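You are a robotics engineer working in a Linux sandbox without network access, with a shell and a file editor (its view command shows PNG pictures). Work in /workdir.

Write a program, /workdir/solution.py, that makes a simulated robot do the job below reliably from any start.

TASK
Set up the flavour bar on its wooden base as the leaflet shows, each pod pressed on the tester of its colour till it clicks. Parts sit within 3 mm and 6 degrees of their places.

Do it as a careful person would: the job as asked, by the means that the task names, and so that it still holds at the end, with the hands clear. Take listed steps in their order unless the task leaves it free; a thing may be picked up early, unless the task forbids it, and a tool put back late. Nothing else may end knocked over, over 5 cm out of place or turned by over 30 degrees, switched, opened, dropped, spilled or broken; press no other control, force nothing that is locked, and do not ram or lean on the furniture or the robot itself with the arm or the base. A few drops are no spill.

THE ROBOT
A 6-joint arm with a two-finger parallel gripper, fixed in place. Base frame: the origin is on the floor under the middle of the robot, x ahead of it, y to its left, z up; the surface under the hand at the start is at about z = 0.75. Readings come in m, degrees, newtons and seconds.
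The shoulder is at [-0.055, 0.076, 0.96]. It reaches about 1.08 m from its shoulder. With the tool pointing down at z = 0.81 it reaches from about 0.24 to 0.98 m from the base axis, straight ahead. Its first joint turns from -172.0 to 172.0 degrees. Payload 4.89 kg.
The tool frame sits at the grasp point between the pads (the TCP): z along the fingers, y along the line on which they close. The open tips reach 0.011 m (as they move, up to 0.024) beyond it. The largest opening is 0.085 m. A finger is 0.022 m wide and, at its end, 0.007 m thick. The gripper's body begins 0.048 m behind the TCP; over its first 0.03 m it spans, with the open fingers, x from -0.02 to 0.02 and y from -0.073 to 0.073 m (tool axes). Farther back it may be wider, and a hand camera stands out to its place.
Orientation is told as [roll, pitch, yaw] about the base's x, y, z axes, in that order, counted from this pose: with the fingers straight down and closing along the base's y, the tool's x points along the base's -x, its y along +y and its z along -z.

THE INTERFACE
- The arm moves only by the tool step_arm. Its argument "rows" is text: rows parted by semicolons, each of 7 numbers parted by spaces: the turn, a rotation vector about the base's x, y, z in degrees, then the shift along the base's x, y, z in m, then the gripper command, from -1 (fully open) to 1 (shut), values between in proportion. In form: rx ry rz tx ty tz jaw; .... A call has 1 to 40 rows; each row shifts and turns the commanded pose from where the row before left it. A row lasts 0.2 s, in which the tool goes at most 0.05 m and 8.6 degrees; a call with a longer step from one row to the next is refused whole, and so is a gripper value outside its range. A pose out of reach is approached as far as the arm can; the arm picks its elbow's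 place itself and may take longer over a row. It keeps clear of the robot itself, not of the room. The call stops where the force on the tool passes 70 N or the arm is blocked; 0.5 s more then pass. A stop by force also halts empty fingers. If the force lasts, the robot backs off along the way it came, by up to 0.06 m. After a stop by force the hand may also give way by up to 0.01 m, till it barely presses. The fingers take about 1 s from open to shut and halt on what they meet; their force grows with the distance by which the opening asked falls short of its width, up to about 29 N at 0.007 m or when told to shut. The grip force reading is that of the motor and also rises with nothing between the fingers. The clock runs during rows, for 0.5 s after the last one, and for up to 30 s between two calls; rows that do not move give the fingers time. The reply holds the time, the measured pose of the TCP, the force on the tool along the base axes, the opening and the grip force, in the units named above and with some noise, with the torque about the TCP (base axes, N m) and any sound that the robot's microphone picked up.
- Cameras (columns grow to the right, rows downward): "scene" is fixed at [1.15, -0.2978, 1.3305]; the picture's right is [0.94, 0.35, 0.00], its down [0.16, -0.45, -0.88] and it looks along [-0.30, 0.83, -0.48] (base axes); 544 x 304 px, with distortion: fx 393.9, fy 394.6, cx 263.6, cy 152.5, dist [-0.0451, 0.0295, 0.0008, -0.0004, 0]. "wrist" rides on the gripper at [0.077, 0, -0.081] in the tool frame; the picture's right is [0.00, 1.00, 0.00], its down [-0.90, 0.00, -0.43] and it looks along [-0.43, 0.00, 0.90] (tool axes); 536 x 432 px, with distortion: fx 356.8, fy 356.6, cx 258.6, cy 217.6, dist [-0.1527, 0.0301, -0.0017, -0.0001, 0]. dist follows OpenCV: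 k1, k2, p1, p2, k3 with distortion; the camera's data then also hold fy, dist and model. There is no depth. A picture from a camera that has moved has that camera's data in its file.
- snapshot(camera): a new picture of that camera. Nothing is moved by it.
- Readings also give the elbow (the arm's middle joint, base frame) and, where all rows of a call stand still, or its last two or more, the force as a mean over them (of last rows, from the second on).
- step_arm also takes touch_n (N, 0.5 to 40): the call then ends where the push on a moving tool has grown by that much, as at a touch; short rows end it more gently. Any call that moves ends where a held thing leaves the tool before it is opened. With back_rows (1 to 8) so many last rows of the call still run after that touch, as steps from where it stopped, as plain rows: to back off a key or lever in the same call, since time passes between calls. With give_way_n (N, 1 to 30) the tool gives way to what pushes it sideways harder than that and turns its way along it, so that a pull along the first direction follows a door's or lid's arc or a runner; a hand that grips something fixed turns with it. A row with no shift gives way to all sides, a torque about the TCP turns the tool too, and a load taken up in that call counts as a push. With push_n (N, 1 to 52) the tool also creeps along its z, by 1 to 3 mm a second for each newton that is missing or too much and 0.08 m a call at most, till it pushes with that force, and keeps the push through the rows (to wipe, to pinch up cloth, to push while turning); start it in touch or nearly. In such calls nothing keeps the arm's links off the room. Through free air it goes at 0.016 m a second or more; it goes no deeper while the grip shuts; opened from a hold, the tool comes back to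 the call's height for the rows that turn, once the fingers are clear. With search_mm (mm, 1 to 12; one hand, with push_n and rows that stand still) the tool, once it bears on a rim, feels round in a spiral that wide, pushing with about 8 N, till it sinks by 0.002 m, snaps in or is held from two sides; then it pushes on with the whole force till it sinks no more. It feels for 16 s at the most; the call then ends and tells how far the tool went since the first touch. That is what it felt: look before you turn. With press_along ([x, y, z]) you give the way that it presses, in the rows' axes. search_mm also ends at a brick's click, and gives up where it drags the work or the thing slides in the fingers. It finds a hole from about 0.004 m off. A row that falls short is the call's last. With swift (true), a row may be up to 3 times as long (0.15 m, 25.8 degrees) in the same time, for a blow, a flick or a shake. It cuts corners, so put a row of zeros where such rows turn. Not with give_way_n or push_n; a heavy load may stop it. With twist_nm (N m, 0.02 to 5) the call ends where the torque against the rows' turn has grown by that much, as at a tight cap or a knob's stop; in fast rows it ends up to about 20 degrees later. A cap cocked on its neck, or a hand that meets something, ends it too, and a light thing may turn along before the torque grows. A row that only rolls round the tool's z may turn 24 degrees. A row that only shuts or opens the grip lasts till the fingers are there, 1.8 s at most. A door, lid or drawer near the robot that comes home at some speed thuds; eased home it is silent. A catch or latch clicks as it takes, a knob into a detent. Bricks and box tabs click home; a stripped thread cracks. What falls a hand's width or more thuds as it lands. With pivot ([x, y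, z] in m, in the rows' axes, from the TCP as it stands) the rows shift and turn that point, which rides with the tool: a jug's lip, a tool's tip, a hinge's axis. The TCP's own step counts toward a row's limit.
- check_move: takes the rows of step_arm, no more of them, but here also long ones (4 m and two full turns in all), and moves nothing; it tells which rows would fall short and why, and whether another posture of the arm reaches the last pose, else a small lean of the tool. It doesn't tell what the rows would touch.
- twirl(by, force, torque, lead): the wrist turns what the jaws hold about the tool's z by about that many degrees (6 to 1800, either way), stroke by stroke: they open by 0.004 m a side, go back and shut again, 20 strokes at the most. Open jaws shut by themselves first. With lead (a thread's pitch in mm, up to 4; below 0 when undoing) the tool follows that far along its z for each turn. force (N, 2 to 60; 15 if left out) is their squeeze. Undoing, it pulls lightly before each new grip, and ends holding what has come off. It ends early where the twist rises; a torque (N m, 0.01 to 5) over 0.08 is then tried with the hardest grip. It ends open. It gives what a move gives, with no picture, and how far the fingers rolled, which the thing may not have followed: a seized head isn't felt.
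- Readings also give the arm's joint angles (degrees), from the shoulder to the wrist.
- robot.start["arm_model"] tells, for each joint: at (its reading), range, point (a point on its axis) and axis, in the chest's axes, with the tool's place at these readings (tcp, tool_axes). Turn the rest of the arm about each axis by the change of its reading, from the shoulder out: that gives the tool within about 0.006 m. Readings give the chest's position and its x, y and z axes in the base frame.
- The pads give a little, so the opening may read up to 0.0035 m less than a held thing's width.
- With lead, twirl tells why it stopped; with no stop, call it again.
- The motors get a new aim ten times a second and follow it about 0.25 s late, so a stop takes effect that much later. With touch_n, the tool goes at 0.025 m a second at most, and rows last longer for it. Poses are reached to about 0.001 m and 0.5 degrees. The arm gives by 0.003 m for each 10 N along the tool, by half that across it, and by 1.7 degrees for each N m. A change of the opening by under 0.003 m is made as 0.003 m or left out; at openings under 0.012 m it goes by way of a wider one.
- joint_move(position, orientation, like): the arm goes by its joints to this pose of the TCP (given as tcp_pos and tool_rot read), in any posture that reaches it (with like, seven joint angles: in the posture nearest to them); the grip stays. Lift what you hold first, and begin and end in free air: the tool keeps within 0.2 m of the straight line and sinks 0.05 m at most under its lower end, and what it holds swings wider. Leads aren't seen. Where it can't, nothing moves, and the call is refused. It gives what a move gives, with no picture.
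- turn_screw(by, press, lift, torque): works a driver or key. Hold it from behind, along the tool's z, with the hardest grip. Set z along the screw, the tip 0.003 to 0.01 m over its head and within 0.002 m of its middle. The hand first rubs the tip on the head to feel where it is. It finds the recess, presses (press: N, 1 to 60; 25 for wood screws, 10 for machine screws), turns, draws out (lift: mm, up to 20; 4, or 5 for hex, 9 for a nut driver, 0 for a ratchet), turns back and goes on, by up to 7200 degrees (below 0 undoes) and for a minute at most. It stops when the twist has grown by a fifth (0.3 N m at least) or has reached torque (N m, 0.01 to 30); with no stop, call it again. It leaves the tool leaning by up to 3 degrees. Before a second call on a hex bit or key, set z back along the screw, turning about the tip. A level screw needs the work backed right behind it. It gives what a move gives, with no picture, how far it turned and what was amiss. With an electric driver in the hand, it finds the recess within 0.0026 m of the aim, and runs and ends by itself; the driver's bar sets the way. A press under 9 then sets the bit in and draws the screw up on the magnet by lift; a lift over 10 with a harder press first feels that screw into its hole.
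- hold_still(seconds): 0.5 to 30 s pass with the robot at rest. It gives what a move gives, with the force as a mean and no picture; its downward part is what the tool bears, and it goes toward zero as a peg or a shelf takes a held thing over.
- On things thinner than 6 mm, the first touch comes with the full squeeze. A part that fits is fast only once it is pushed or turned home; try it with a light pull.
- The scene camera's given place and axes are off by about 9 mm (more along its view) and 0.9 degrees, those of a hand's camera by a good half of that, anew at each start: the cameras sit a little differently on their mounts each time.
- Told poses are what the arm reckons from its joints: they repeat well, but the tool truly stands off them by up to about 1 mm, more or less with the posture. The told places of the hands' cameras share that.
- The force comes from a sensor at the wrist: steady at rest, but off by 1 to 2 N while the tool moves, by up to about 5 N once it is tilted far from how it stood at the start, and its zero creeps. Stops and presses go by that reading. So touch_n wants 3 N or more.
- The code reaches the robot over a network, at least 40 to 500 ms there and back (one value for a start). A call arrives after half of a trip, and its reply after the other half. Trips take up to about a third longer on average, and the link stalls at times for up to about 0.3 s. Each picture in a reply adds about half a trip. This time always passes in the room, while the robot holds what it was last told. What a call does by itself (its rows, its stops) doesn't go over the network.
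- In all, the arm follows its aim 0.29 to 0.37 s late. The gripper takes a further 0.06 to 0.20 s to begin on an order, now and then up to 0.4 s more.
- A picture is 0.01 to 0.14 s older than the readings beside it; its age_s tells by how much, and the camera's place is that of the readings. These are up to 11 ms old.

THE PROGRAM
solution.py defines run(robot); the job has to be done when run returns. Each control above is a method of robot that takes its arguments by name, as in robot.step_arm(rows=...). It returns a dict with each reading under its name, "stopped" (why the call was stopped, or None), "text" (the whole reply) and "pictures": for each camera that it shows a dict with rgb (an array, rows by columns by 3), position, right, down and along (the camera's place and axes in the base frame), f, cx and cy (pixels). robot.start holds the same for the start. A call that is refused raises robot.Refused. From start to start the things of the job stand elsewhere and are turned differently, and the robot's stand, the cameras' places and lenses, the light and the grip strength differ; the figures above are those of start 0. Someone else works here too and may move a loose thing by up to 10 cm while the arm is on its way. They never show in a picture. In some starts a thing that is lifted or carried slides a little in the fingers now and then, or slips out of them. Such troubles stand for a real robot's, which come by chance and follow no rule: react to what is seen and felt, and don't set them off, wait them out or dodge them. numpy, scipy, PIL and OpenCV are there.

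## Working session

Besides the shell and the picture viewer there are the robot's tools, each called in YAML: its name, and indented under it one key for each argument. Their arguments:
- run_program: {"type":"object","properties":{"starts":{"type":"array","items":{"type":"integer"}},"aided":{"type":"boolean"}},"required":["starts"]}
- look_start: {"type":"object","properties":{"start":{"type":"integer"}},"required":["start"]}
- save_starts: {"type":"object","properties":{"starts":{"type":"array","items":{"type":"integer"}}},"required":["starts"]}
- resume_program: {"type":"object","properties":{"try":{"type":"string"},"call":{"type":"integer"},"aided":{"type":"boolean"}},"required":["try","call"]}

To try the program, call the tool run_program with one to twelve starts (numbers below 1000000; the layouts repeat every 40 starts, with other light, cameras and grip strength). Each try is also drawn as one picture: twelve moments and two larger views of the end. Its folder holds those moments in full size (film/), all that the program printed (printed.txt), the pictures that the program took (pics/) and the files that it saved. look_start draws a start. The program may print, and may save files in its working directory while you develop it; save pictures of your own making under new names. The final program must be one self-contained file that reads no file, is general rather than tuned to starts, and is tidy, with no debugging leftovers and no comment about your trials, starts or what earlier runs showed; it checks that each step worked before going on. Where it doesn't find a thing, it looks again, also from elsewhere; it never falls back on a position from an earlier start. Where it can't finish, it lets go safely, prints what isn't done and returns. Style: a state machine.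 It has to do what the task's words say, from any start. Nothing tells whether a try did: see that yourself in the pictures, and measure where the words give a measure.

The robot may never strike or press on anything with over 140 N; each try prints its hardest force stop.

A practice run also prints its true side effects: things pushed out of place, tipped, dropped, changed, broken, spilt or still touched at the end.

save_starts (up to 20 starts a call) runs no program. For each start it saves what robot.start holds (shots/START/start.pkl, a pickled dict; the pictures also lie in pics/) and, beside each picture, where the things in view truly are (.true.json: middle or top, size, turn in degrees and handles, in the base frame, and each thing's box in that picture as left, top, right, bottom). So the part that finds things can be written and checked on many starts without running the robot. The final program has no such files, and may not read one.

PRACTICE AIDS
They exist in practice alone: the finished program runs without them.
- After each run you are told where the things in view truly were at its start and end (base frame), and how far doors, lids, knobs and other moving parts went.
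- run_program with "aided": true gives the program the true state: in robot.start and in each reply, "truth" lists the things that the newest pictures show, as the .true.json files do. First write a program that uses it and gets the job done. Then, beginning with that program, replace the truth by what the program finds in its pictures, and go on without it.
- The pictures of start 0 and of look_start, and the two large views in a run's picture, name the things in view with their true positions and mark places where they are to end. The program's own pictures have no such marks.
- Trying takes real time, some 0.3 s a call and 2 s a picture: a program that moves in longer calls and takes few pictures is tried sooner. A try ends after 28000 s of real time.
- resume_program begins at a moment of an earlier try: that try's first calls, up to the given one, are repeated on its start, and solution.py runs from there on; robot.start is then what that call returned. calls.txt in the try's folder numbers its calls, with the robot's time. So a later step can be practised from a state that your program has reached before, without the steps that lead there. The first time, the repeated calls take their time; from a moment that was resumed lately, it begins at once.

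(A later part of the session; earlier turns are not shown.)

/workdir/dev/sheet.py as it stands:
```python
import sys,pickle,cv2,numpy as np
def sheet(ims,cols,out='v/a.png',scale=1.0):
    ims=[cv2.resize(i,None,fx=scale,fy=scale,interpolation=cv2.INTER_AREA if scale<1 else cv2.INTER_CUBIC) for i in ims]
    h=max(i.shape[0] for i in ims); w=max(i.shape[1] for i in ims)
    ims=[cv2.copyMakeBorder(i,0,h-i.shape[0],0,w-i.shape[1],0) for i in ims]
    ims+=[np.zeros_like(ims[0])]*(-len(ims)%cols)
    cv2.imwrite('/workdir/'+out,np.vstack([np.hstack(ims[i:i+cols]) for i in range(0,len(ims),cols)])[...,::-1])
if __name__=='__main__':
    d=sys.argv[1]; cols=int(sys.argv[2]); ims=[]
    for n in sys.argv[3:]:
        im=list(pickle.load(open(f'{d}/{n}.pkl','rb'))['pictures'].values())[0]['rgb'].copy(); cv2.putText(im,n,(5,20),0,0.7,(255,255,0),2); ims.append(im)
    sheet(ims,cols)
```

```bash
cd /workdir && cat src/p6_job.py; cat dev/tail.py; cat build.sh
```

```text
# ------------------------------------------------------------------ the job

ORDER = ("plate", "tester", "pod", "post", "header")
MOST_TRIES = 7
SURVEY_BEARINGS = (35, 15, 55, -10, 80, -40)
CALIBRATION_VIEWS = (((-110, -80, -50), (0, 10, -10)), ((-30, 0), (-25, -15)),
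                     ((30, 0), (25, 15, 5, -5)), ((110, 80, 50), (-15, 0, 10)))  # yaws, pitches
PROBES = ((0, 0), (1, 0), (-1, 0), (0, 1), (0, -1), (2, 0), (-2, 0), (1, 1), (-1, 1), (1, -1), (-1, -1))
PROBE_STEP = 0.0017
TOUCH = 4.0


class Job:
    """The state machine. Each state is a method that returns the next state."""

    def __init__(self, robot):
        self.arm, self.scene = Arm(robot), Scene()
        self.planner = Planner(Kinematics(robot.start), self.scene.things)
        base, parts = self.scene.base, self.scene.parts
        self.places = {}
        for kind in ORDER:
            seats = ([(t, t.sockets[0]) for t in parts if t.kind == "tester"] if kind == "pod"
                     else [(base, s) for s in base.sockets if s.kind == kind])
            self.places.update(zip([p for p in parts if p.kind == kind], seats))
        self.done, self.clicked = set(), set()
        self.tries, self.presses = Counter(), Counter()
        self.barred = {part: [] for part in parts}
        self.last_seen = {}
        self.part = self.plan = self.goal = self.origin = self.views = None
        self.resume = self.survey
        self.reviews = self.misses = 0

    def run(self):
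        state = self.survey
        while state is not None:
            try:
                state = state()
            except (Trouble, self.arm.robot.Refused) as trouble:
                print(f"{self.part.name if self.part else 'looking round'}: {trouble}")
                state = self.recover
        missing = [part.name for part in self.scene.parts if part not in self.done]
        print("Not done: " + ", ".join(missing) if missing else "The flavour bar is set up.")

    # ---- helpers

    @property
    def held(self):
        return self.part if self.part is not None and self.part.holder is self.scene.hand else None

    def at_home(self, part):
        return (part.holder, part.socket) == self.places[part]

    def look(self):
        self.scene.hand.put(self.arm.pose)
        return self.arm.snapshot(self.scene.lens)

    def go(self, poses):
        """Go to the first of the poses to which there is a free way."""
        for pose in itertools.islice(poses, 6):
            legs = self.planner.path(self.arm.aim, pose, self.arm.opening, self.held)
            if legs is not None:
                return self.arm.travel(legs)
        raise Trouble("there is no free way")

    def look_at(self, point, distance, yaws=(0, -25, 25), pitches=(10, 0, -10, -20, -30, -40)):
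        wanted = self.planner.views(point, distance, self.arm.opening, self.held, yaws, pitches)
        others = self.planner.views(point, distance, self.arm.opening, self.held, (0, -40, 40), range(10, -60, -10))
        self.go(itertools.chain(itertools.islice(wanted, 3), others))
        return self.look()

    def find_holder(self, holder):
        """Look at the base or a rack, from farther and from the sides if it has been moved."""
        for distance, yaws in ((0.28, (0, -25, 25)), (0.42, (0, -25, 25)), (0.35, (50, 25)), (0.35, (-50, -25))):
            view = self.look_at(holder.pose[:3, 3], distance, yaws)
            if self.scene.track(view, holder):
                return view
        raise Trouble(f"the {holder.name} is not to be seen")

    def homes(self, part):
        """The part's place on the bar; turned round, or leaning for the sake of reach, at a cost."""
        holder, socket = self.places[part]
        seat = part.seat(socket)
        goals = []
        for flip in (0, 180):
            cost = 0.0 if not flip or part.kind in ("pod", "post") else 3.0
            goals.append(Goal(holder, socket, seat @ turn("z", flip), socket.depth, cost))
            if part.kind == "header":
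                depth = 0.016
                foot = shift(0, 0, depth / 2 - part.size[2] / 2)
                goals += [Goal(holder, socket, seat @ shift(0, 0, socket.depth - depth) @ foot @ turn("x", lean)
                               @ inv(foot) @ turn("z", flip), depth, cost + 2.0) for lean in (-3, 3)]
        return goals

    def resting_places(self, part, pose):
        """Places to lay a loose part down: on the tester rack, or turned where it lay."""
        rack, flat = self.scene.racks[0], turn("x", 90 * np.sign(pose[2, 1] or 1))
        spots = [(rack, shift(x, -0.005, part.size[1] / 2), 0.0) for x in (0, 0.046, -0.046) if part.kind == "pod"]
        spots += [(None, shift(*pose[:2, 3], part.lowest(pose) + part.size[1] / 2), 1.0)]
        goals = [Goal(holder, None, T @ turn("z", yaw) @ flat, 0.0, cost)
                 for holder, T, cost in spots for yaw in range(0, 360, 45)]
        obstacles = self.planner.obstacles([part])
        return [g for g in goals if box_gap(*stack(part.solids(shift(UP * 0.008) @ g.pose)), *obstacles) > 0.006]

    def target(self):
        """The pose at which the held part is to end; the header goes by the posts as they stand."""
        base = self.scene.base
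        posts = sorted((t for t in self.scene.riders(base) if t.kind == "post"), key=lambda t: t.socket.x)
        if self.part.kind != "header" or self.goal.holder is not base:
            return self.goal.pose
        left, right = (apply(t.local, UP * t.size[2] / 2) for t in posts)
        yaw = np.degrees(np.arctan2(*(right - left)[1::-1]))
        mouth = shift(self.goal.socket.x, self.goal.socket.y, self.goal.socket.z)
        return base.pose @ shift((left + right) / 2) @ turn("z", yaw) @ inv(mouth) @ self.goal.local

    def way_in(self):
        """The tool's pose with the held part at its goal, and the direction from which it comes."""
        T = self.target()
        return T @ inv(self.part.local), T[:3, 2] if self.goal.socket else UP

    def check_grip(self):
        if self.arm.opening < 0.4 * self.plan.grasp.width:
            raise Trouble("it has slipped out of the fingers")

    # ---- states: looking round

    def survey(self):
        holders = [self.scene.base] + self.scene.racks
        for bearing in SURVEY_BEARINGS:
            point = apply(turn("z", bearing), (0.8, 0, TABLE_Z))
            view = self.look_at(point, 0.48)
            for holder in holders:
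                if not holder.known:
                    self.scene.discover(view, holder, point, 0.42)
            if all(holder.known for holder in holders):
                self.resume = self.calibrate
                return self.calibrate
        raise Trouble("the base and the racks were not all found")

    def calibrate(self):
        scene, base = self.scene, self.scene.base
        views, poses = [], []
        for distance, yaws, pitches in [(0.4, (0, -25, 25), (10, 0, -10))] + [(0.24, *v) for v in CALIBRATION_VIEWS]:
            view = self.look_at(base.pose[:3, 3], distance, yaws, pitches)
            if not scene.refine([view], base, GUESSED):
                self.find_holder(base)
                raise Trouble("the base has been moved")
            views.append(view)
            poses.append(base.pose)
        poses = calibrate(views, poses, base, scene.things)
        if max(apart(T, base.pose)[0] for T in poses) > 0.002:
            scene.lens.mount = np.zeros(6)
            raise Trouble("the views of the base do not agree")
        self.resume = self.take_stock
        return self.take_stock

    def take_stock(self):
        for rack in self.scene.racks:
            self.scene.take_stock(self.find_holder(rack), rack)
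        self.resume = self.next_part
        return self.next_part

    # ---- states: one part

    def next_part(self):
        def ready(part):
            if part.kind == "header":
                return all(p in self.done for p in self.scene.parts if p.kind == "post")
            return part.kind != "pod" or self.places[part][0] in self.done

        left = [p for p in self.scene.parts if p not in self.done and self.tries[p] < MOST_TRIES and ready(p)]
        self.part = min(left, key=lambda p: (ORDER.index(p.kind), self.tries[p] // 2, p.socket is None), default=None)
        return self.review if self.part is None else self.locate

    def locate(self):
        part = self.part
        if part.socket is not None:
            view = self.find_holder(part.root)
            if self.scene.refine_socketed([view], part, RELEASED if self.at_home(part) else SOCKETED):
                return self.judge if self.at_home(part) else self.choose_grasp
            self.last_seen[part] = part.pose[:3, 3]
            part.put(None)
        return self.inspect if part.known else self.search

    def search(self):
        part, scene = self.part, self.scene
        points = [self.last_seen[part]] if part in self.last_seen else []
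        points += [holder.pose[:3, 3] for holder in scene.racks + [scene.base]]
        for yaws, point in itertools.product(((0, -25, 25), (70, 45), (-70, -45)), points):
            point = np.r_[point[:2], TABLE_Z]
            view = self.look_at(point, 0.32, yaws)
            if scene.seek(view, part, point):
                return self.locate
        raise Trouble("it is not to be seen")

    def inspect(self):
        part = self.part
        centre, distance = part.pose[:3, 3], 0.13 + part.size.max()
        self.last_seen[part] = centre
        views = [self.look_at(centre, distance, (25, 0), (20, 10, 0, -10)),
                 self.look_at(centre, distance, (-35, -10), (-10, -20))]
        if not self.scene.refine_lying(views, part):
            part.put(None)
            raise Trouble("it is not where it was seen")
        return self.choose_grasp

    def choose_grasp(self):
        part, planner = self.part, self.planner
        goals = self.homes(part)
        if part.socket is None:
            lying = part.pose
            for goal in self.resting_places(part, lying):
                part.pose = goal.pose
                onward = planner.plan(part, self.homes(part))
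                if onward is not None:
                    goals.append(goal._replace(cost=goal.cost + onward.cost + 0.3))
            part.pose = lying
        self.plan = planner.plan(part, goals, self.barred[part])
        if self.plan is not None:
            return self.approach
        if part.socket is None:
            return self.drag
        self.barred[part].clear()
        raise Trouble("there is no way to take it")

    def drag(self):
        """Draw a lying part out from its neighbours with a fingertip."""
        part, arm = self.part, self.arm
        top = part.pose @ shift(part.boxes[0].centre)
        spot = top[:3, 3] + UP * part.size[abs(top[2, :3]).argmax()] / 2
        for move in self.planner.drags(part):
            tool = self.planner.pushing(part, spot, UP, move)
            if tool is not None:
                break
        else:
            raise Trouble("there is no room to take it")
        arm.set_opening(0.0)
        self.go([shift(UP * STAND_OFF) @ tool])
        if not self.scene.refine([self.look()], part, LYING):
            raise Trouble("it is not where it was seen")
        arm.feel(shift(UP * -0.006) @ tool, TOUCH)
        arm.push([arm.aim] * 4 + line(arm.aim, shift(move) @ arm.aim, 0.003), 5.0, -UP)
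        arm.glide(shift(UP * STAND_OFF) @ arm.aim)
        self.tries[part] += 1
        self.barred[part].clear()
        self.last_seen[part] = part.pose[:3, 3] + move
        part.put(None)
        return self.search

    def approach(self):
        part, plan, scene = self.part, self.plan, self.scene
        before = part.pose
        tool = leaning(part, plan.grasp.lean) @ plan.grasp.local
        self.arm.set_opening(plan.opening)
        self.go([shift(way_out(tool) * self.planner.stand_off(part, before, tool, plan.opening)) @ tool])
        views = [self.look()]
        if part.socket is not None:
            seen = scene.confirm(views[0], part.root) and scene.refine_socketed(views, part)
        else:
            seen = scene.refine(views, part, STILL, shift(before[:3, 3]))
        if not seen or not np.less(apart(before, part.pose), (0.004, 6)).all():
            raise Trouble("it is no longer where it was")
        return self.grasp

    def grasp(self):
        part, grasp, arm = self.part, self.plan.grasp, self.arm
        tool = leaning(part, grasp.lean) @ grasp.local
        out = way_out(tool)
        arm.glide(shift(out * (out @ (arm.aim[:3, 3] - tool[:3, 3]) - STAND_OFF / 2)) @ tool)
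        if arm.feel(tool, 5.0) and apart(arm.pose, tool)[0] > 0.0035:
            self.barred[part].append(grasp)
            raise Trouble("the fingers met something")
        arm.set_opening(0.0)
        if not max(0.0015, grasp.width - 0.0036) < arm.opening < grasp.width + 0.002:
            self.barred[part].append(grasp)
            arm.set_opening(self.plan.opening)
            raise Trouble("the fingers did not close on it")
        depth = part.socket.depth if part.socket else 0.0
        axis = (tool @ inv(grasp.local))[:3, 2] if part.socket else UP
        self.origin = Goal(part.holder, part.socket, part.local, depth, 20.0)
        self.misses = 0
        short = untwist(inv(arm.aim) @ tool) * (1, 0, 1, 0, 1, 0)
        self.scene.hand.put(arm.aim)
        part.put(twist(short) @ inv(grasp.local), self.scene.hand)
        arm.glide(shift(axis * (depth + HOVER + 0.004)) @ arm.aim, 0.006)
        return self.carry

    def carry(self):
        part, planner = self.part, self.planner
        self.check_grip()
        goals = [self.origin]
        if self.misses < 3:
            goals = [self.plan.goal] + self.homes(part) + goals
        grasp = self.plan.grasp._replace(local=inv(part.local))
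        obstacles = planner.obstacles([part])
        self.goal = next((g for g in goals if planner.handling(
            part, g.pose, grasp, self.plan.opening, g.depth, obstacles)[0] > -0.001), self.origin)
        self.views = []
        if self.goal.holder is not None:
            home, axis = self.way_in()
            inward = -unit(np.r_[home[:2, 3], 0])
            lookouts = [shift(axis * (self.goal.depth + HOVER + rise) + inward * back) @ home
                        for rise, back in ((0.07, 0), (0.07, 0.03), (0.04, 0.02), (0.05, 0.06), (0.02, 0.03), (0, 0))]
            self.go(T for T in lookouts if planner.kin.spare([T]) > 0.001)
            self.check_grip()
            self.views = [self.look()]
            root = self.goal.holder.root
            before = root.pose
            if not self.scene.track(self.views[0], root):
                self.find_holder(root)
            if apart(before, root.pose)[0] > 0.01:
                raise Trouble(f"the {root.name} has been moved")
            self.scene.refine_held(self.views[0], part)
        return self.aim

    def aim(self):
        part, goal, scene = self.part, self.goal, self.scene
        for _ in range(4):
            home, axis = self.way_in()
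            self.go([shift(axis * (goal.depth + HOVER)) @ home])
            self.check_grip()
            view = self.look()
            if goal.holder is not None:
                if not scene.confirm(view, goal.holder.root):
                    raise Trouble(f"the {goal.holder.root.name} is no longer where it was")
                for support in scene.riders(goal.holder.root):
                    if support is goal.holder or (support.kind, part.kind) == ("post", "header"):
                        scene.refine_socketed(self.views + [view], support)
            scene.refine_held(view, part)
            if np.less(apart(home, self.way_in()[0]), (0.002, 1.5)).all():
                break
        return self.insert

    def insert(self):
        arm, depth = self.arm, self.goal.depth
        home, axis = self.way_in()
        across = unit(home[:3, 1] - axis * (axis @ home[:3, 1]))
        along = np.cross(across, axis)
        arm.heard = ""

        def short():
            return axis @ (arm.pose[:3, 3] - home[:3, 3])

        for a, b in PROBES if depth else PROBES[:1]:
            aside = PROBE_STEP * (a * along + b * across)
            arm.glide(shift(aside + axis * (depth + 0.005)) @ home)
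            end = shift(aside - axis * (0.006 if depth >= self.goal.socket.depth else 0.0)) @ home if depth else shift(-axis * 0.008) @ home
            touched = arm.feel(end, TOUCH)
            self.check_grip()
            if not depth or short() < depth - min(0.0035, 0.4 * depth):
                break
            arm.glide(shift(axis * 0.002) @ arm.aim)
        else:
            raise Trouble("it does not go in")
        for force in (8.0, 14.0):
            if depth and touched and short() > 0.003:
                touched = arm.feel(end, force)
        if depth and short() > 0.005:
            arm.glide(shift(axis * (depth + HOVER - short())) @ arm.aim, 0.006)
            raise Trouble("it sticks on the way in")
        return self.release

    def release(self):
        part, goal, arm = self.part, self.goal, self.arm
        pose = arm.aim @ part.local
        arm.set_opening(self.plan.opening)
        part.put(goal.local, goal.holder if goal.socket else None, goal.socket)
        if goal.socket is None:
            part.pose = pose
        if "snap" in arm.heard and self.at_home(part):
            self.clicked.add(part)
        away = self.planner.stand_off(part, pose, arm.aim, self.plan.opening)
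        arm.glide(shift(way_out(arm.aim) * away) @ arm.aim, 0.008)
        if not self.at_home(part):
            self.tries[part] += 1
            self.barred[part].clear()
            return self.next_part
        return self.check

    def check(self):
        views = [self.look()]
        self.scene.confirm(views[0], self.scene.base)
        return self.judge if self.scene.refine_socketed(views, self.part, RELEASED) else self.locate

    def judge(self):
        part = self.part
        proud = part.local[2, 3] - part.seat(part.socket)[2, 3]
        silent = part.kind == "pod" and part not in self.clicked
        if (silent or proud > 0.002) and self.presses[part] < 2:
            return self.press
        if proud > 0.003:
            raise Trouble("it does not go home")
        self.done.add(part)
        return self.next_part

    def press(self):
        """Push the part home with the shut fingertips; a pod till it clicks."""
        part, arm = self.part, self.arm
        self.presses[part] += 1
        axis = part.holder.pose[:3, 2]
        tool = self.planner.pushing(part, apply(part.pose, UP * part.size[2] / 2), axis, -0.004 * axis)
        if tool is None:
            raise Trouble("its top can't be reached")
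        arm.set_opening(0.0)
        self.go([shift(axis * STAND_OFF / 2) @ tool])
        arm.heard = ""
        if not arm.feel(shift(-0.008 * axis) @ tool, TOUCH):
            raise Trouble("the fingertips missed it")
        for force in (15.0, 28.0, 40.0, 52.0) if part.kind == "pod" else (8.0,):
            arm.push([arm.aim] * 8, force, -axis)
            if "snap" in arm.heard:
                self.clicked.add(part)
                break
        arm.glide(shift(axis * STAND_OFF / 2) @ tool)
        return self.check

    # ---- states: trouble and the end

    def recover(self):
        """Back away, with the part if it is still in the fingers, and take up the job again."""
        part, arm = self.part, self.arm
        self.tries[part] += 1
        self.misses += 1
        self.scene.hand.put(arm.pose)
        if self.held and arm.opening < 0.4 * self.plan.grasp.width:
            self.last_seen[part] = part.pose[:3, 3]
            part.put(None)
        out = UP if self.held else way_out(arm.aim)
        for rise in (0.05, 0.03, 0.015):
            if self.planner.kin.spare([shift(out * rise) @ arm.aim]) > 0:
                arm.follow(line(arm.aim, shift(out * rise) @ arm.aim)[1:])
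                break
        if self.held:
            return self.carry if self.misses < 6 else self.set_down
        if part is None and self.tries[None] >= MOST_TRIES:
            return None
        return self.resume

    def set_down(self):
        """Lower the part until it touches whatever is under it, and let go."""
        part, arm = self.part, self.arm
        arm.feel(shift(UP * (TABLE_Z - part.lowest() - 0.01)) @ arm.aim, TOUCH)
        self.last_seen[part] = arm.pose[:3, 3]
        part.put(None)
        arm.set_opening(self.plan.opening)
        raise Trouble("it was set down")

    def review(self):
        """Look over the whole bar once more, and go back to what is out of place."""
        scene = self.scene
        views = [self.find_holder(scene.base)]
        doubtful = [part for part in self.done if not scene.refine_socketed(views, part, RELEASED)]
        self.reviews += 1
        if doubtful and self.reviews < 3:
            self.done -= set(doubtful)
            return self.next_part
        return self.retire

    def retire(self):
        self.look_at(self.scene.base.pose[:3, 3], 0.4)
        return None


def run(robot):
    Job(robot).run()


# ---- development wrapper
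import pickle as _pickle, traceback as _tb, sys as _sys, time as _time
np.set_printoptions(suppress=True,precision=1,linewidth=200)
_K=np.array([1e3,1e3,1e3,1,1,1])
import builtins as _b
_LOG=[None]; _REPLAY=[False]
def print(*a,file=None):
    t=' '.join(map(str,a))
    if _LOG[0]: _LOG[0].write(t+'\n'); _LOG[0].flush()
    if not _LOG[0] or not t.startswith('  '): _b.print(t)
class _Rec:
    def __init__(s,r): s.r=r; s.start=r.start; s.Refused=r.Refused; s.log=[('start',{},r.start)]
    def __getattr__(s,n):
        def f(**kw):
            try: out=getattr(s.r,n)(**kw)
            except s.Refused as e: s.log.append((n,kw,{'refused':str(e)})); raise
            s.log.append((n,kw,out))
            if out.get('heard') or (out.get('stopped') and 'as much as' not in out['stopped']): print('     !![%d] heard=%s stopped=%s'%(len(s.log)-1,out.get('heard'),out.get('stopped')))
            for k in out:
                if k.startswith('out of reach'): print('     !![%d] %s %s'%(len(s.log)-1,k,out[k]))
            return out
        return f
_R=[None]; _QUIET=[0]
_fit=fit
def fit(views,thing,things,spread,frame=None):
    r=_fit(views,thing,things,spread,frame); F=thing.pose if frame is None else frame
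    if not _QUIET[0]: print('       fit %-14s %.2f n%d'%(thing.name,r.score,r.count),untwist(inv(F)@r.pose@inv(thing.pose)@F)*_K)
    return r
def _wrap(cls,name,before=None,after=None):
    f=getattr(cls,name)
    def g(s,*a,**k):
        if before: before(s,*a)
        out=f(s,*a,**k)
        if after: after(s,out,*a)
        return out
    g.__name__=name; setattr(cls,name,g)
_STATES='survey calibrate take_stock locate search inspect choose_grasp drag approach grasp carry aim insert release check judge press recover set_down review retire'.split()
for _n in _STATES:
    if hasattr(Job,_n): _wrap(Job,_n,lambda s,n=_n:print('  [%d] %s %s'%(len(_R[0].log),n.upper(),s.part.name if s.part else '')))
def _q(d): _QUIET[0]+=d
_wrap(Scene,'discover',lambda s,*a:_q(1),lambda s,o,v,t,*a:(_q(-1),print('       discover',t.name,o,t.pose[:3,3]*1e3 if o else '')))
_wrap(Scene,'take_stock',None,lambda s,o,v,r:print('       stock',[(t.name,round(t.socket.x*1e3)) for t in s.riders(r)]))
_wrap(Job,'calibrate',None,lambda s,o:print('       mount',s.scene.lens.mount*_K,'base',s.scene.base.pose[:3,3]*1e3))
def _plan(s,o):
    p=s.plan
    if p: print('       plan cost %.1f w%.0f open%.0f tilt %.0f/%.0f lean %s at'%(p.cost,p.grasp.width*1e3,p.opening*1e3,tilt_of(-(s.part.pose@p.grasp.local)[:3,2]),tilt_of(-(p.goal.pose@p.grasp.local)[:3,2]),max(p.grasp.lean,key=abs)),p.grasp.local[:3,3]*1e3,'goal',p.goal.holder and p.goal.holder.name,'flip' if p.goal.socket and p.goal.local[0,0]<0 else '')
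_wrap(Job,'choose_grasp',None,_plan)
_J=[None]
def _feel(s,o,goal,force,*a):
    j=_J[0]; x=''
    if j.held and j.goal is not None:
        home,axis=j.way_in(); x='short %.1f of %.1f'%(1e3*axis@(s.pose[:3,3]-home[:3,3]),j.goal.depth*1e3)
    print('       feel',force,o,'left %.1f'%(1e3*apart(s.pose,goal)[0]),x,'F',s.reply['contact_force'])
_wrap(Arm,'feel',None,_feel)
_wrap(Arm,'push',None,lambda s,o,p,f,d:print('       push',f,'moved',(s.pose[:3,3]-p[0][:3,3])*1e3,'F',s.reply['contact_force']))
_wrap(Arm,'set_opening',None,lambda s,o,w:print('       grip %.1f'%(s.opening*1e3)) if w==0 else None)
def run(robot):
    if not _REPLAY[0]: _LOG[0]=open('trace.txt','w')
    r=_R[0]=_Rec(robot); t0=_time.process_time()
    try: _J[0]=Job(r); _J[0].run()
    except Exception: print(_tb.format_exc()); print('CRASH')
    finally:
        print('calls',len(r.log),'pics',sum(n=='snapshot' for n,_,_ in r.log),'cpu %.0f'%(_time.process_time()-t0),'clock',_J[0].arm.reply['clock'])
        if not _REPLAY[0]: _pickle.dump(r.log,open('rec.pkl','wb'))
#!/bin/bash
cd /workdir; cat src/p*.py > sol.py; cp sol.py solution.py
[ "$1" = debug ] && cat dev/tail.py >> solution.py
exit 0
```

```bash
cd /workdir && ls runs v dev && cat dev/drops.py dev/plantest.py dev/sumr.py dev/ed.py
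```

```text
dev:
ba.py
cal0.py
cal1.py
cam.py
collect.py
common.py
drops.py
droptest.py
ed.py
he0.npy
held.py
hv.py
m1.py
m2.py
ov.py
plantest.py
reach.py
replay.py
roc.py
sheet.py
show.py
sol_v1.py
sumr.py
t1.py
t2.py
t3.py
t4.py
t5.py
t6.py
t7.py
t8.py
t9.py
tail.py
vt.py

runs:
002_start1
004_start0
005_start0
006_start0
007_start11
008_start10
008_start12
008_start21
008_start25
008_start27
008_start8
009_start12
010_start12
011_start25
011_start32
011_start39
011_start8
012_start41
012_start44
012_start55
012_start62

v:
a.png
b.png
s0.png
s1.png
sheet0.png
sheet1.png
from ov import *
import glob
def cases():
    return [(d,c) for d in sorted(glob.glob('/workdir/runs/012_*')) for c in pickle.load(open(d+'/drops.pkl','rb'))]
from scipy.spatial.transform import Rotation as Rot
def build(S,d,c):
    import ov
    if d not in ov._logs: ov._logs.clear(); ov._logs[d]=pickle.load(open(d+'/rec.pkl','rb'))
    log=ov._logs[d]; vs=[]
    for i in c['idx']:
        r=log[i-1][2]; T=S.shift(np.array(r['tcp_pos'])); T[:3,:3]=Rot.from_euler('xyz',r['tool_rot'],degrees=True).as_matrix(); vs.append((i,T@S.DOWN_TOOL,r['gripper_width']))
    return rebuild(S,d,dict(c,views=vs))
if __name__=='__main__':
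    import sol as S
    ims=[]
    for n,(d,c) in enumerate(cases()):
        views,t,things=build(S,d,c); tr=c['truth']
        if tr is None: print(n,c['name'],'no truth'); continue
        print(n,c['name'],'h%d d%d'%((c['at'][2]-0.75)*1e3,np.linalg.norm(c['at'][:2]-tr['centre'][:2])*1e3),'z',tr['centre'][2],'tilt',tr['tilt'],end=' | ')
        v=views[3]; px=v.project(np.array(tr['centre'])); z=0.9; M=np.array([[z,0,110-z*px[0]],[0,z,110-z*px[1]]]); im=cv2.warpAffine(v.raw,M,(220,220)); cv2.putText(im,'%d %s'%(n,c['name']),(3,14),0,0.45,(0,0,255),1); ims.append(im)
    sheet(ims,8)
import sys;sys.path.insert(0,'/workdir')
from sol import *
import json,pickle,time
def world(s):
    t=json.load(open(f'/workdir/shots/{s}/pics/000_scene.true.json'))['things']; T={x['name']:x for x in t}
    P=lambda n,z=None:shift(*T[n]['centre'][:2],T[n]['centre'][2] if z is None else z)@turn('z',T[n]['yaw'])
    base=Thing('base');base.put(P('flavour bar base',0.776))
    A=Thing('tester rack');A.put(P('cherry tester',0.771)@shift(-0.023,-0.03,0)); B=Thing('plate rack');B.put(P('header board',0.771)@shift(0,-0.058,0))
    things=[base,A,B];jobs=[]
    def add(kind,fl,h,k,goal):
        p=Thing(kind,fl); sk=[x for x in h.sockets if x.kind==kind][k]; p.put(p.seat(sk),h,sk); things.append(p); jobs.append((p,)+goal); return p
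    bs=lambda kind,k:(base,[x for x in base.sockets if x.kind==kind][k])
    for k,f in enumerate(FLAVOURS): add('plate',f,B,'mctv'.index(f[0]),bs('plate',k))
    ts=[add('tester',f,A,'vtcm'.index(f[0]),bs('tester',k)) for k,f in enumerate(FLAVOURS)]
    for f,te in zip(FLAVOURS,ts):
        n=f+' pod'
        if n not in T: continue
        if T[n]['tilt']==0: add('pod',f,A,int(round(apply(inv(A.pose),T[n]['centre'])[0]/0.046+1.5)),(te,te.sockets[0]))
        else:
            p=Thing('pod',f);p.put(P(n)@turn('x',T[n]['tilt']));things.append(p);jobs.append((p,te,te.sockets[0]))
    for k in (0,1): add('post',None,B,k,bs('post',k))
    add('header',None,B,0,bs('header',0))
    return things,jobs
if __name__=='__main__':
  for s in map(int,sys.argv[1:]):
    things,jobs=world(s); kin=Kinematics(pickle.load(open(f'/workdir/shots/{s}/start.pkl','rb'))); pl=Planner(kin,things); out=[];t0=time.time()
    for p,h,sk in jobs:
        G=h.pose@p.seat(sk); goals=[(G,sk.depth,0),(G@turn('z',180),sk.depth,0 if p.kind in('pod','post') else 3)]
        r=pl.plan(p,goals); tag=''
        if r is None and p.socket is None:
            r2=pl.plan(p,[(things[1].pose@shift(0,-0.005,0.0065)@turn('z',a)@turn('x',90),0,0) for a in range(0,360,90)]); tag='R'+('' if r2 else '!!')
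            out.append(p.name[0]+p.kind+':'+tag+('' if not r2 else '%d'%(r2.grasp.width*1e3)))
        elif r is None: out.append(p.name+':FAIL')
        else:
            T=leaning(p,r.grasp.lean); tool=T@r.grasp.local; ob=pl.obstacles([p]); d=p.socket.depth if p.socket else 0
            g1=pl.handling(p,T,r.grasp,r.opening,d,ob); g2=pl.handling(p,r.goal[0],r.grasp,r.opening,sk.depth,ob)
            hand=Thing('hand');a=shift(T[:3,2]*(d+HOVER) if d else UP*0.03)@tool;hand.put(a);p.put(inv(r.grasp.local),hand)
            path=pl.path(a,shift(G[:3,2]*(sk.depth+HOVER))@r.goal[0]@r.grasp.local,r.grasp.width,p)
            tl=tilt_of(-tool[:3,2])
            if tl>1.5 or min(g1[0],g2[0])<0.004 or path is None or r.goal[2]: out.append('%s%s:t%d/%d l%d g%d/%d s%d/%d%s%s'%(p.name[0],p.kind,tl,tilt_of(-(r.goal[0]@r.grasp.local)[:3,2]),abs(r.grasp.lean).max(),g1[0]*1e3,g2[0]*1e3,g1[1]*1e3,g2[1]*1e3,' flip' if r.goal[2] else '',' NOPATH' if path is None else ''))
        p.put(p.seat(sk),h,sk)
    print(s,'%.0fs'%(time.time()-t0),' | '.join(out),flush=True)
"""sumr.py RUNDIR..: one line for each carry of a part"""
import sys,re
for d in sys.argv[1:]:
    print('==',d); cur='';st='';part=''
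    for l in open(d+'/trace.txt'):
        m=re.match(r'  \[(\d+)\] (\w+) ?(.*)',l)
        if m:
            st,part=m[2],m[3]
            if st=='CHOOSE_GRASP':
                if cur: print(cur)
                cur='[%s] %s'%(m[1],''.join(w[:2] for w in part.split()) if ' ' in part else part)
            elif st in('DRAG','PRESS','SEARCH','SET_DOWN','REVIEW'): cur+=' '+st
            continue
        if 'plan cost' in l: cur+=' '+re.search(r'w\d+',l)[0]+' t'+re.search(r'tilt (\S+)',l)[1]+('>rack' if 'goal tester rack' in l else '>table' if 'goal None' in l else '')
        elif st=='INSERT' and 'short' in l:
            m=re.search(r'feel (\S+) .*short (\S+) of (\S+)',l); cur+=' %s%s'%({'4.0':''}.get(m[1],'+'),m[2])
        elif st=='CHECK' and 'fit '+part in l:
            m=re.search(r' (\d\.\d\d) n\d+ \[(.*)\]',l); cur+=' chk%s z%s'%(m[1][1:],m[2].split()[2])
        elif '!!' in l: cur+=' !'+re.sub(r'heard=|stopped=|None','',l.split('] ',1)[1]).strip()[:30]
        elif not l.startswith('  '): cur+=' <'+l.strip().split(': ',1)[-1][:28]+'>'
        if len(cur)>400: print(cur); cur='...'
    print(cur)
def sub(path,a,b,n=1):
    path='/workdir/src/'+path if not path.startswith('/') else path
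    s=open(path).read(); assert a in s,(path,a); assert n!=1 or s.count(a)==1,('many',a); open(path,'w').write(s.replace(a,b))
def between(path,a,b,new):
    path='/workdir/src/'+path if not path.startswith('/') else path
    s=open(path).read(); i=s.index(a); j=s.index(b,i+1) if b else len(s); open(path,'w').write(s[:i]+new+s[j:])
```

View /workdir/start0/pics/000_scene.png

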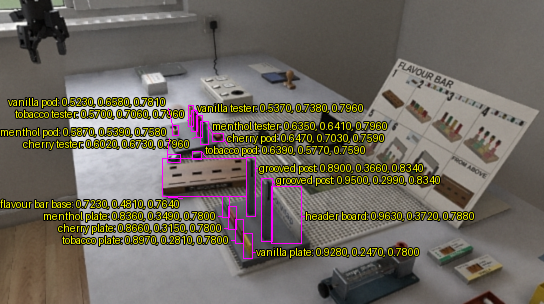

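```bash
cd /workdir && export OMP_NUM_THREADS=1 && cat dev/ov.py && cd dev && python3 drops.py; cat droptest.py | head -70
```

```text
"""ov.py RUNDIR call:name[:k] ...  overlays of fits made after that many calls (k-th such fit)"""
from replay import *
import cv2,numpy as np,importlib.util,os
from sheet import sheet
def load(path):
    sp=importlib.util.spec_from_file_location('own',path); S=importlib.util.module_from_spec(sp); sp.loader.exec_module(S); return S
def harvest(d):
    """all fits of a run (with its own program), as self-contained cases"""
    import copy,io,contextlib
    f=d+'/fits.pkl'
    if os.path.exists(f): return pickle.load(open(f,'rb'))
    S=load(d+'/solution.py'); S._REPLAY[0]=True; out=[]; f0=S.fit; R=Replay(d); init=S.View.__init__
    def vinit(s,*a): init(s,*a); s.call=R.i
    S.View.__init__=vinit
    def fit(views,thing,things,spread,frame=None):
        r=f0(views,thing,things,spread,frame)
        st=[(t.kind,t.flavour,t.local,None if t.holder is None else things.index(t.holder),None if t.socket is None else t.holder.sockets.index(t.socket)) for t in things]
        fr=sys._getframe(1); chain=[]
        while fr: chain.append(fr.f_code.co_name); fr=fr.f_back
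        out.append(dict(call=R.i+1,state=[c for c in chain if c in S._STATES][0],quiet=S._QUIET[0],views=[(v.call,v.tool,v.opening) for v in views],mount=views[0].lens.mount.copy(),white=views[0].lens.white,things=st,k=things.index(thing),name=thing.name,spread=spread,frame=frame,pose=r.pose,score=r.score,count=r.count))
        return r
    S.fit=fit
    with contextlib.redirect_stdout(io.StringIO()):
        try: S.run(R)
        except Stop: pass
    pickle.dump(out,open(f,'wb')); return out
_logs={}
def rebuild(S,d,c):
    if d not in _logs: _logs.clear(); _logs[d]=pickle.load(open(d+'/rec.pkl','rb'))
    log=_logs[d]; lens=S.Lens(); lens.mount=c['mount']; lens.white=c['white']; views=[]
    for call,tool,op in c['views']:
        p=log[call][2]['pictures']['wrist']; v=S.View(p,lens,tool,op); v.raw=p['rgb']; views.append(v)
    things=[S.Thing(k,f) for k,f,*_ in c['things']]
    for t,(k,f,local,h,sk) in zip(things,c['things']): t.put(local,None if h is None else things[h],None if sk is None else things[h].sockets[sk])
    return views,things[c['k']],things
def overlay(S,v,t,things,size=(420,420),label='',gamma=0.7,z=None):
    e=S.edges_of(v,t,things)
    if e is None or not len(e.points): px=v.project(t.pose[None,:3,3]); ok=np.zeros(1)
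    else:
        p=S.Profiles(v,e,t.pose,3); _,trust,off=p.locate(1.0); px=p.pixels; ok=S.ramp(trust,0.08,0.3)*S.ramp(abs(off),1.6,0.8)
    z=z or float(np.clip(min(size[0]/(np.ptp(px[:,0])+50),size[1]/(np.ptp(px[:,1])+50)),0.8,4)); c=(px.min(0)+px.max(0))/2
    M=np.array([[z,0,size[0]/2-z*c[0]],[0,z,size[1]/2-z*c[1]]]); im=cv2.warpAffine(v.raw,M,size,flags=cv2.INTER_CUBIC); im=(255*(im/255.)**gamma).astype(np.uint8)
    for q,o in zip(px@M[:,:2].T+M[:,2],ok): cv2.circle(im,tuple(np.rint(q*16).astype(int)),16,(0,255,255) if o>0.5 else (255,0,255),-1,cv2.LINE_AA,4)
    cv2.putText(im,label,(3,16),0,0.5,(255,255,0),1); return im
if __name__=='__main__':
    import sol as S
    d=sys.argv[1]; C=harvest(d); ims=[]
    for a in sys.argv[2:]:
        call,name,*k=a.split(':'); c=[c for c in C if c['call']==int(call) and name in c['name']][int(k[0]) if k else 0]
        views,t,things=rebuild(S,d,c); t.pose=c['pose']; ims.append(overlay(S,views[-1],t,things,label='%s %s %s %.2f'%(call,c['state'],c['name'],c['score'])))
    sheet(ims,min(4,len(ims)))
0 cherry plate h123 d55 z 0.776 tilt 91 | 1 vanilla plate h146 d30 z 0.754 tilt 88 | 2 cherry tester h90 d1 z 0.81 tilt 0 | 3 vanilla tester h132 d123 z 0.765 tilt 90 | 4 menthol pod h109 d0 z 0.77 tilt 0 | 5 vanilla pod h83 d23 z 0.787 tilt 71 | 6 post h119 d0 z 0.848 tilt 0 | 7 post h178 d1 z 0.852 tilt 1 | 8 header h258 d1 z 0.806 tilt 3 | 9 tobacco plate h123 d76 z 0.77 tilt 90 | 10 menthol plate h124 d3 z 0.798 tilt 1 | 11 tobacco tester h81 d8 z 0.81 tilt 0 | 12 vanilla tester h133 d0 z 0.792 tilt 0 | 13 vanilla pod h165 d1 z 0.793 tilt 1 | 14 post h145 d105 z 0.757 tilt 90 | 15 post h185 d1 z 0.835 tilt 1 | 16 header h235 d174 z 0.768 tilt 88 | 17 menthol plate h102 d33 z 0.755 tilt 92 | 18 vanilla plate h89 d18 z 0.752 tilt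 90 | 19 vanilla tester h132 d2 z 0.792 tilt 0 | 20 menthol tester h102 d43 z 0.765 tilt 90 | 21 post h141 d6 z 0.848 tilt 0 | 22 post h147 d2 z 0.83 tilt 0 | 23 vanilla plate h150 d22 z 0.772 tilt 0 | 24 cherry plate h104 d18 z 0.775 tilt 1 | 25 tobacco tester h129 d1 z 0.81 tilt 0 | 26 menthol tester h134 d1 z 0.816 tilt 0 | 27 menthol pod h104 d0 z 0.788 tilt 0 | 28 vanilla pod h65 d49 z 0.767 tilt 152 | 29 post h155 d0 z 0.83 tilt 0 | 30 post h143 d95 z 0.762 tilt 90 | 31 header h100 d34 z 0.773 tilt 90 | 

class DropTest(Job):
    rng=np.random.default_rng()
    def next_part(self):
        if not hasattr(self,'todo'):
            P=self.scene.parts; r=self.rng; self.cases=[]
            pl=list(r.permutation(4)); te=list(r.permutation(4)+4)
            self.todo=[P[k] for k in pl+te]+[p for p in P if p.kind=='pod' and p.known]+P[12:]
            self.drop={P[k] for k in pl[2:]+te[2:]+[8,9,10,11,12,13,14]}
        if not self.todo or self.arm.reply['clock']>1300: return None
        self.part=self.todo.pop(0)
        if self.part.kind=='pod' and self.places[self.part][0] not in self.done:
            self.places[self.part]=self.places[next(p for p in self.scene.parts if p.kind=='pod' and self.places[p][0] in self.done)]
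        return self.locate
    def search(self): return self.next_part
    def judge(self): self.done.add(self.part); return self.next_part
    def carry(self):
        part,arm=self.part,self.arm
        if part not in self.drop: return Job.carry(self)
        g=self.plan.goal; home=g.pose@inv(part.local)
        for rise in (0.07,0.04,0):
            legs=self.planner.path(arm.aim,shift(UP*(g.depth+HOVER+rise))@home,arm.opening,part)
            if legs and self.planner.kin.spare([legs[-1][-1]])>0: break
        poses=[T for leg in legs for T in leg[1:]]; k=int(self.rng.integers(1,len(poses)+1))
        arm.follow(poses[:k]); at=(arm.pose@part.local)[:3,3]; part.put(None)
        arm.jaw=1-2*(self.plan.opening+0.01)/MAX_OPENING; arm.follow([arm.aim]+poses[k:k+2]); arm.follow(line(arm.aim,shift(-0.03,-0.02,0.04)@arm.aim)[1:]); arm.set_opening(0.0)
        point=np.r_[at[:2],TABLE_Z+0.02]; idx=[]
        for yaws,pitches in (((0,-25,25),(10,0,-10)),((60,40,20),(-10,0,-20)),((-60,-40,-20),(-10,0,-20))):
            self.look_at(point,0.33,yaws,pitches); idx.append(len(_R[0].log)-1)
        name={'post':'grooved post','header':'header board'}.get(part.name,part.name)
        truth=[t for i in idx for t in (lambda x:x['things'] if isinstance(x,dict) else x)(_R[0].log[i][2].get('truth',[])) if t['name']==name]
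        old=[np.array(c['truth']['centre']) for c in self.cases if c['name']==part.name and c['truth']]+[t.pose[:3,3] for t in self.scene.parts if t.known and t.name==part.name]
        truth=[t for t in truth if all(np.linalg.norm(t['centre']-o)>0.01 for o in old)]
        if truth:
            for yaws,pitches in (((0,-25,25),(20,10,0,-10)),((75,50,25),(-15,-5,-25)),((-75,-50,-25),(-15,-5,-25))):
                self.look_at(np.array(truth[0]['centre']),0.15+0.8*part.size.max(),yaws,pitches); idx.append(len(_R[0].log)-1)
        things=self.scene.things
        st=[(t.kind,t.flavour,t.local,None if t.holder is None else things.index(t.holder),None if t.socket is None else t.holder.sockets.index(t.socket)) for t in things]
        self.cases.append(dict(name=part.name,at=at,idx=idx,truth=truth[0] if truth else None,things=st,k=things.index(part),mount=self.scene.lens.mount,white=self.scene.lens.white))
        _pickle.dump(self.cases,open('drops.pkl','wb'))
        return self.next_part
_run=run
def run(robot):
    global Job
    _Job=Job
    DropTest.carry.__globals__['_Base']=Job
    class J(DropTest): pass
    _LOG[0]=open('trace.txt','w'); r=_R[0]=_Rec(robot)
    try: _J[0]=J(r); _J[0].run()
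    except Exception: print(_tb.format_exc())
    finally: _pickle.dump(r.log,open('rec.pkl','wb'))
```

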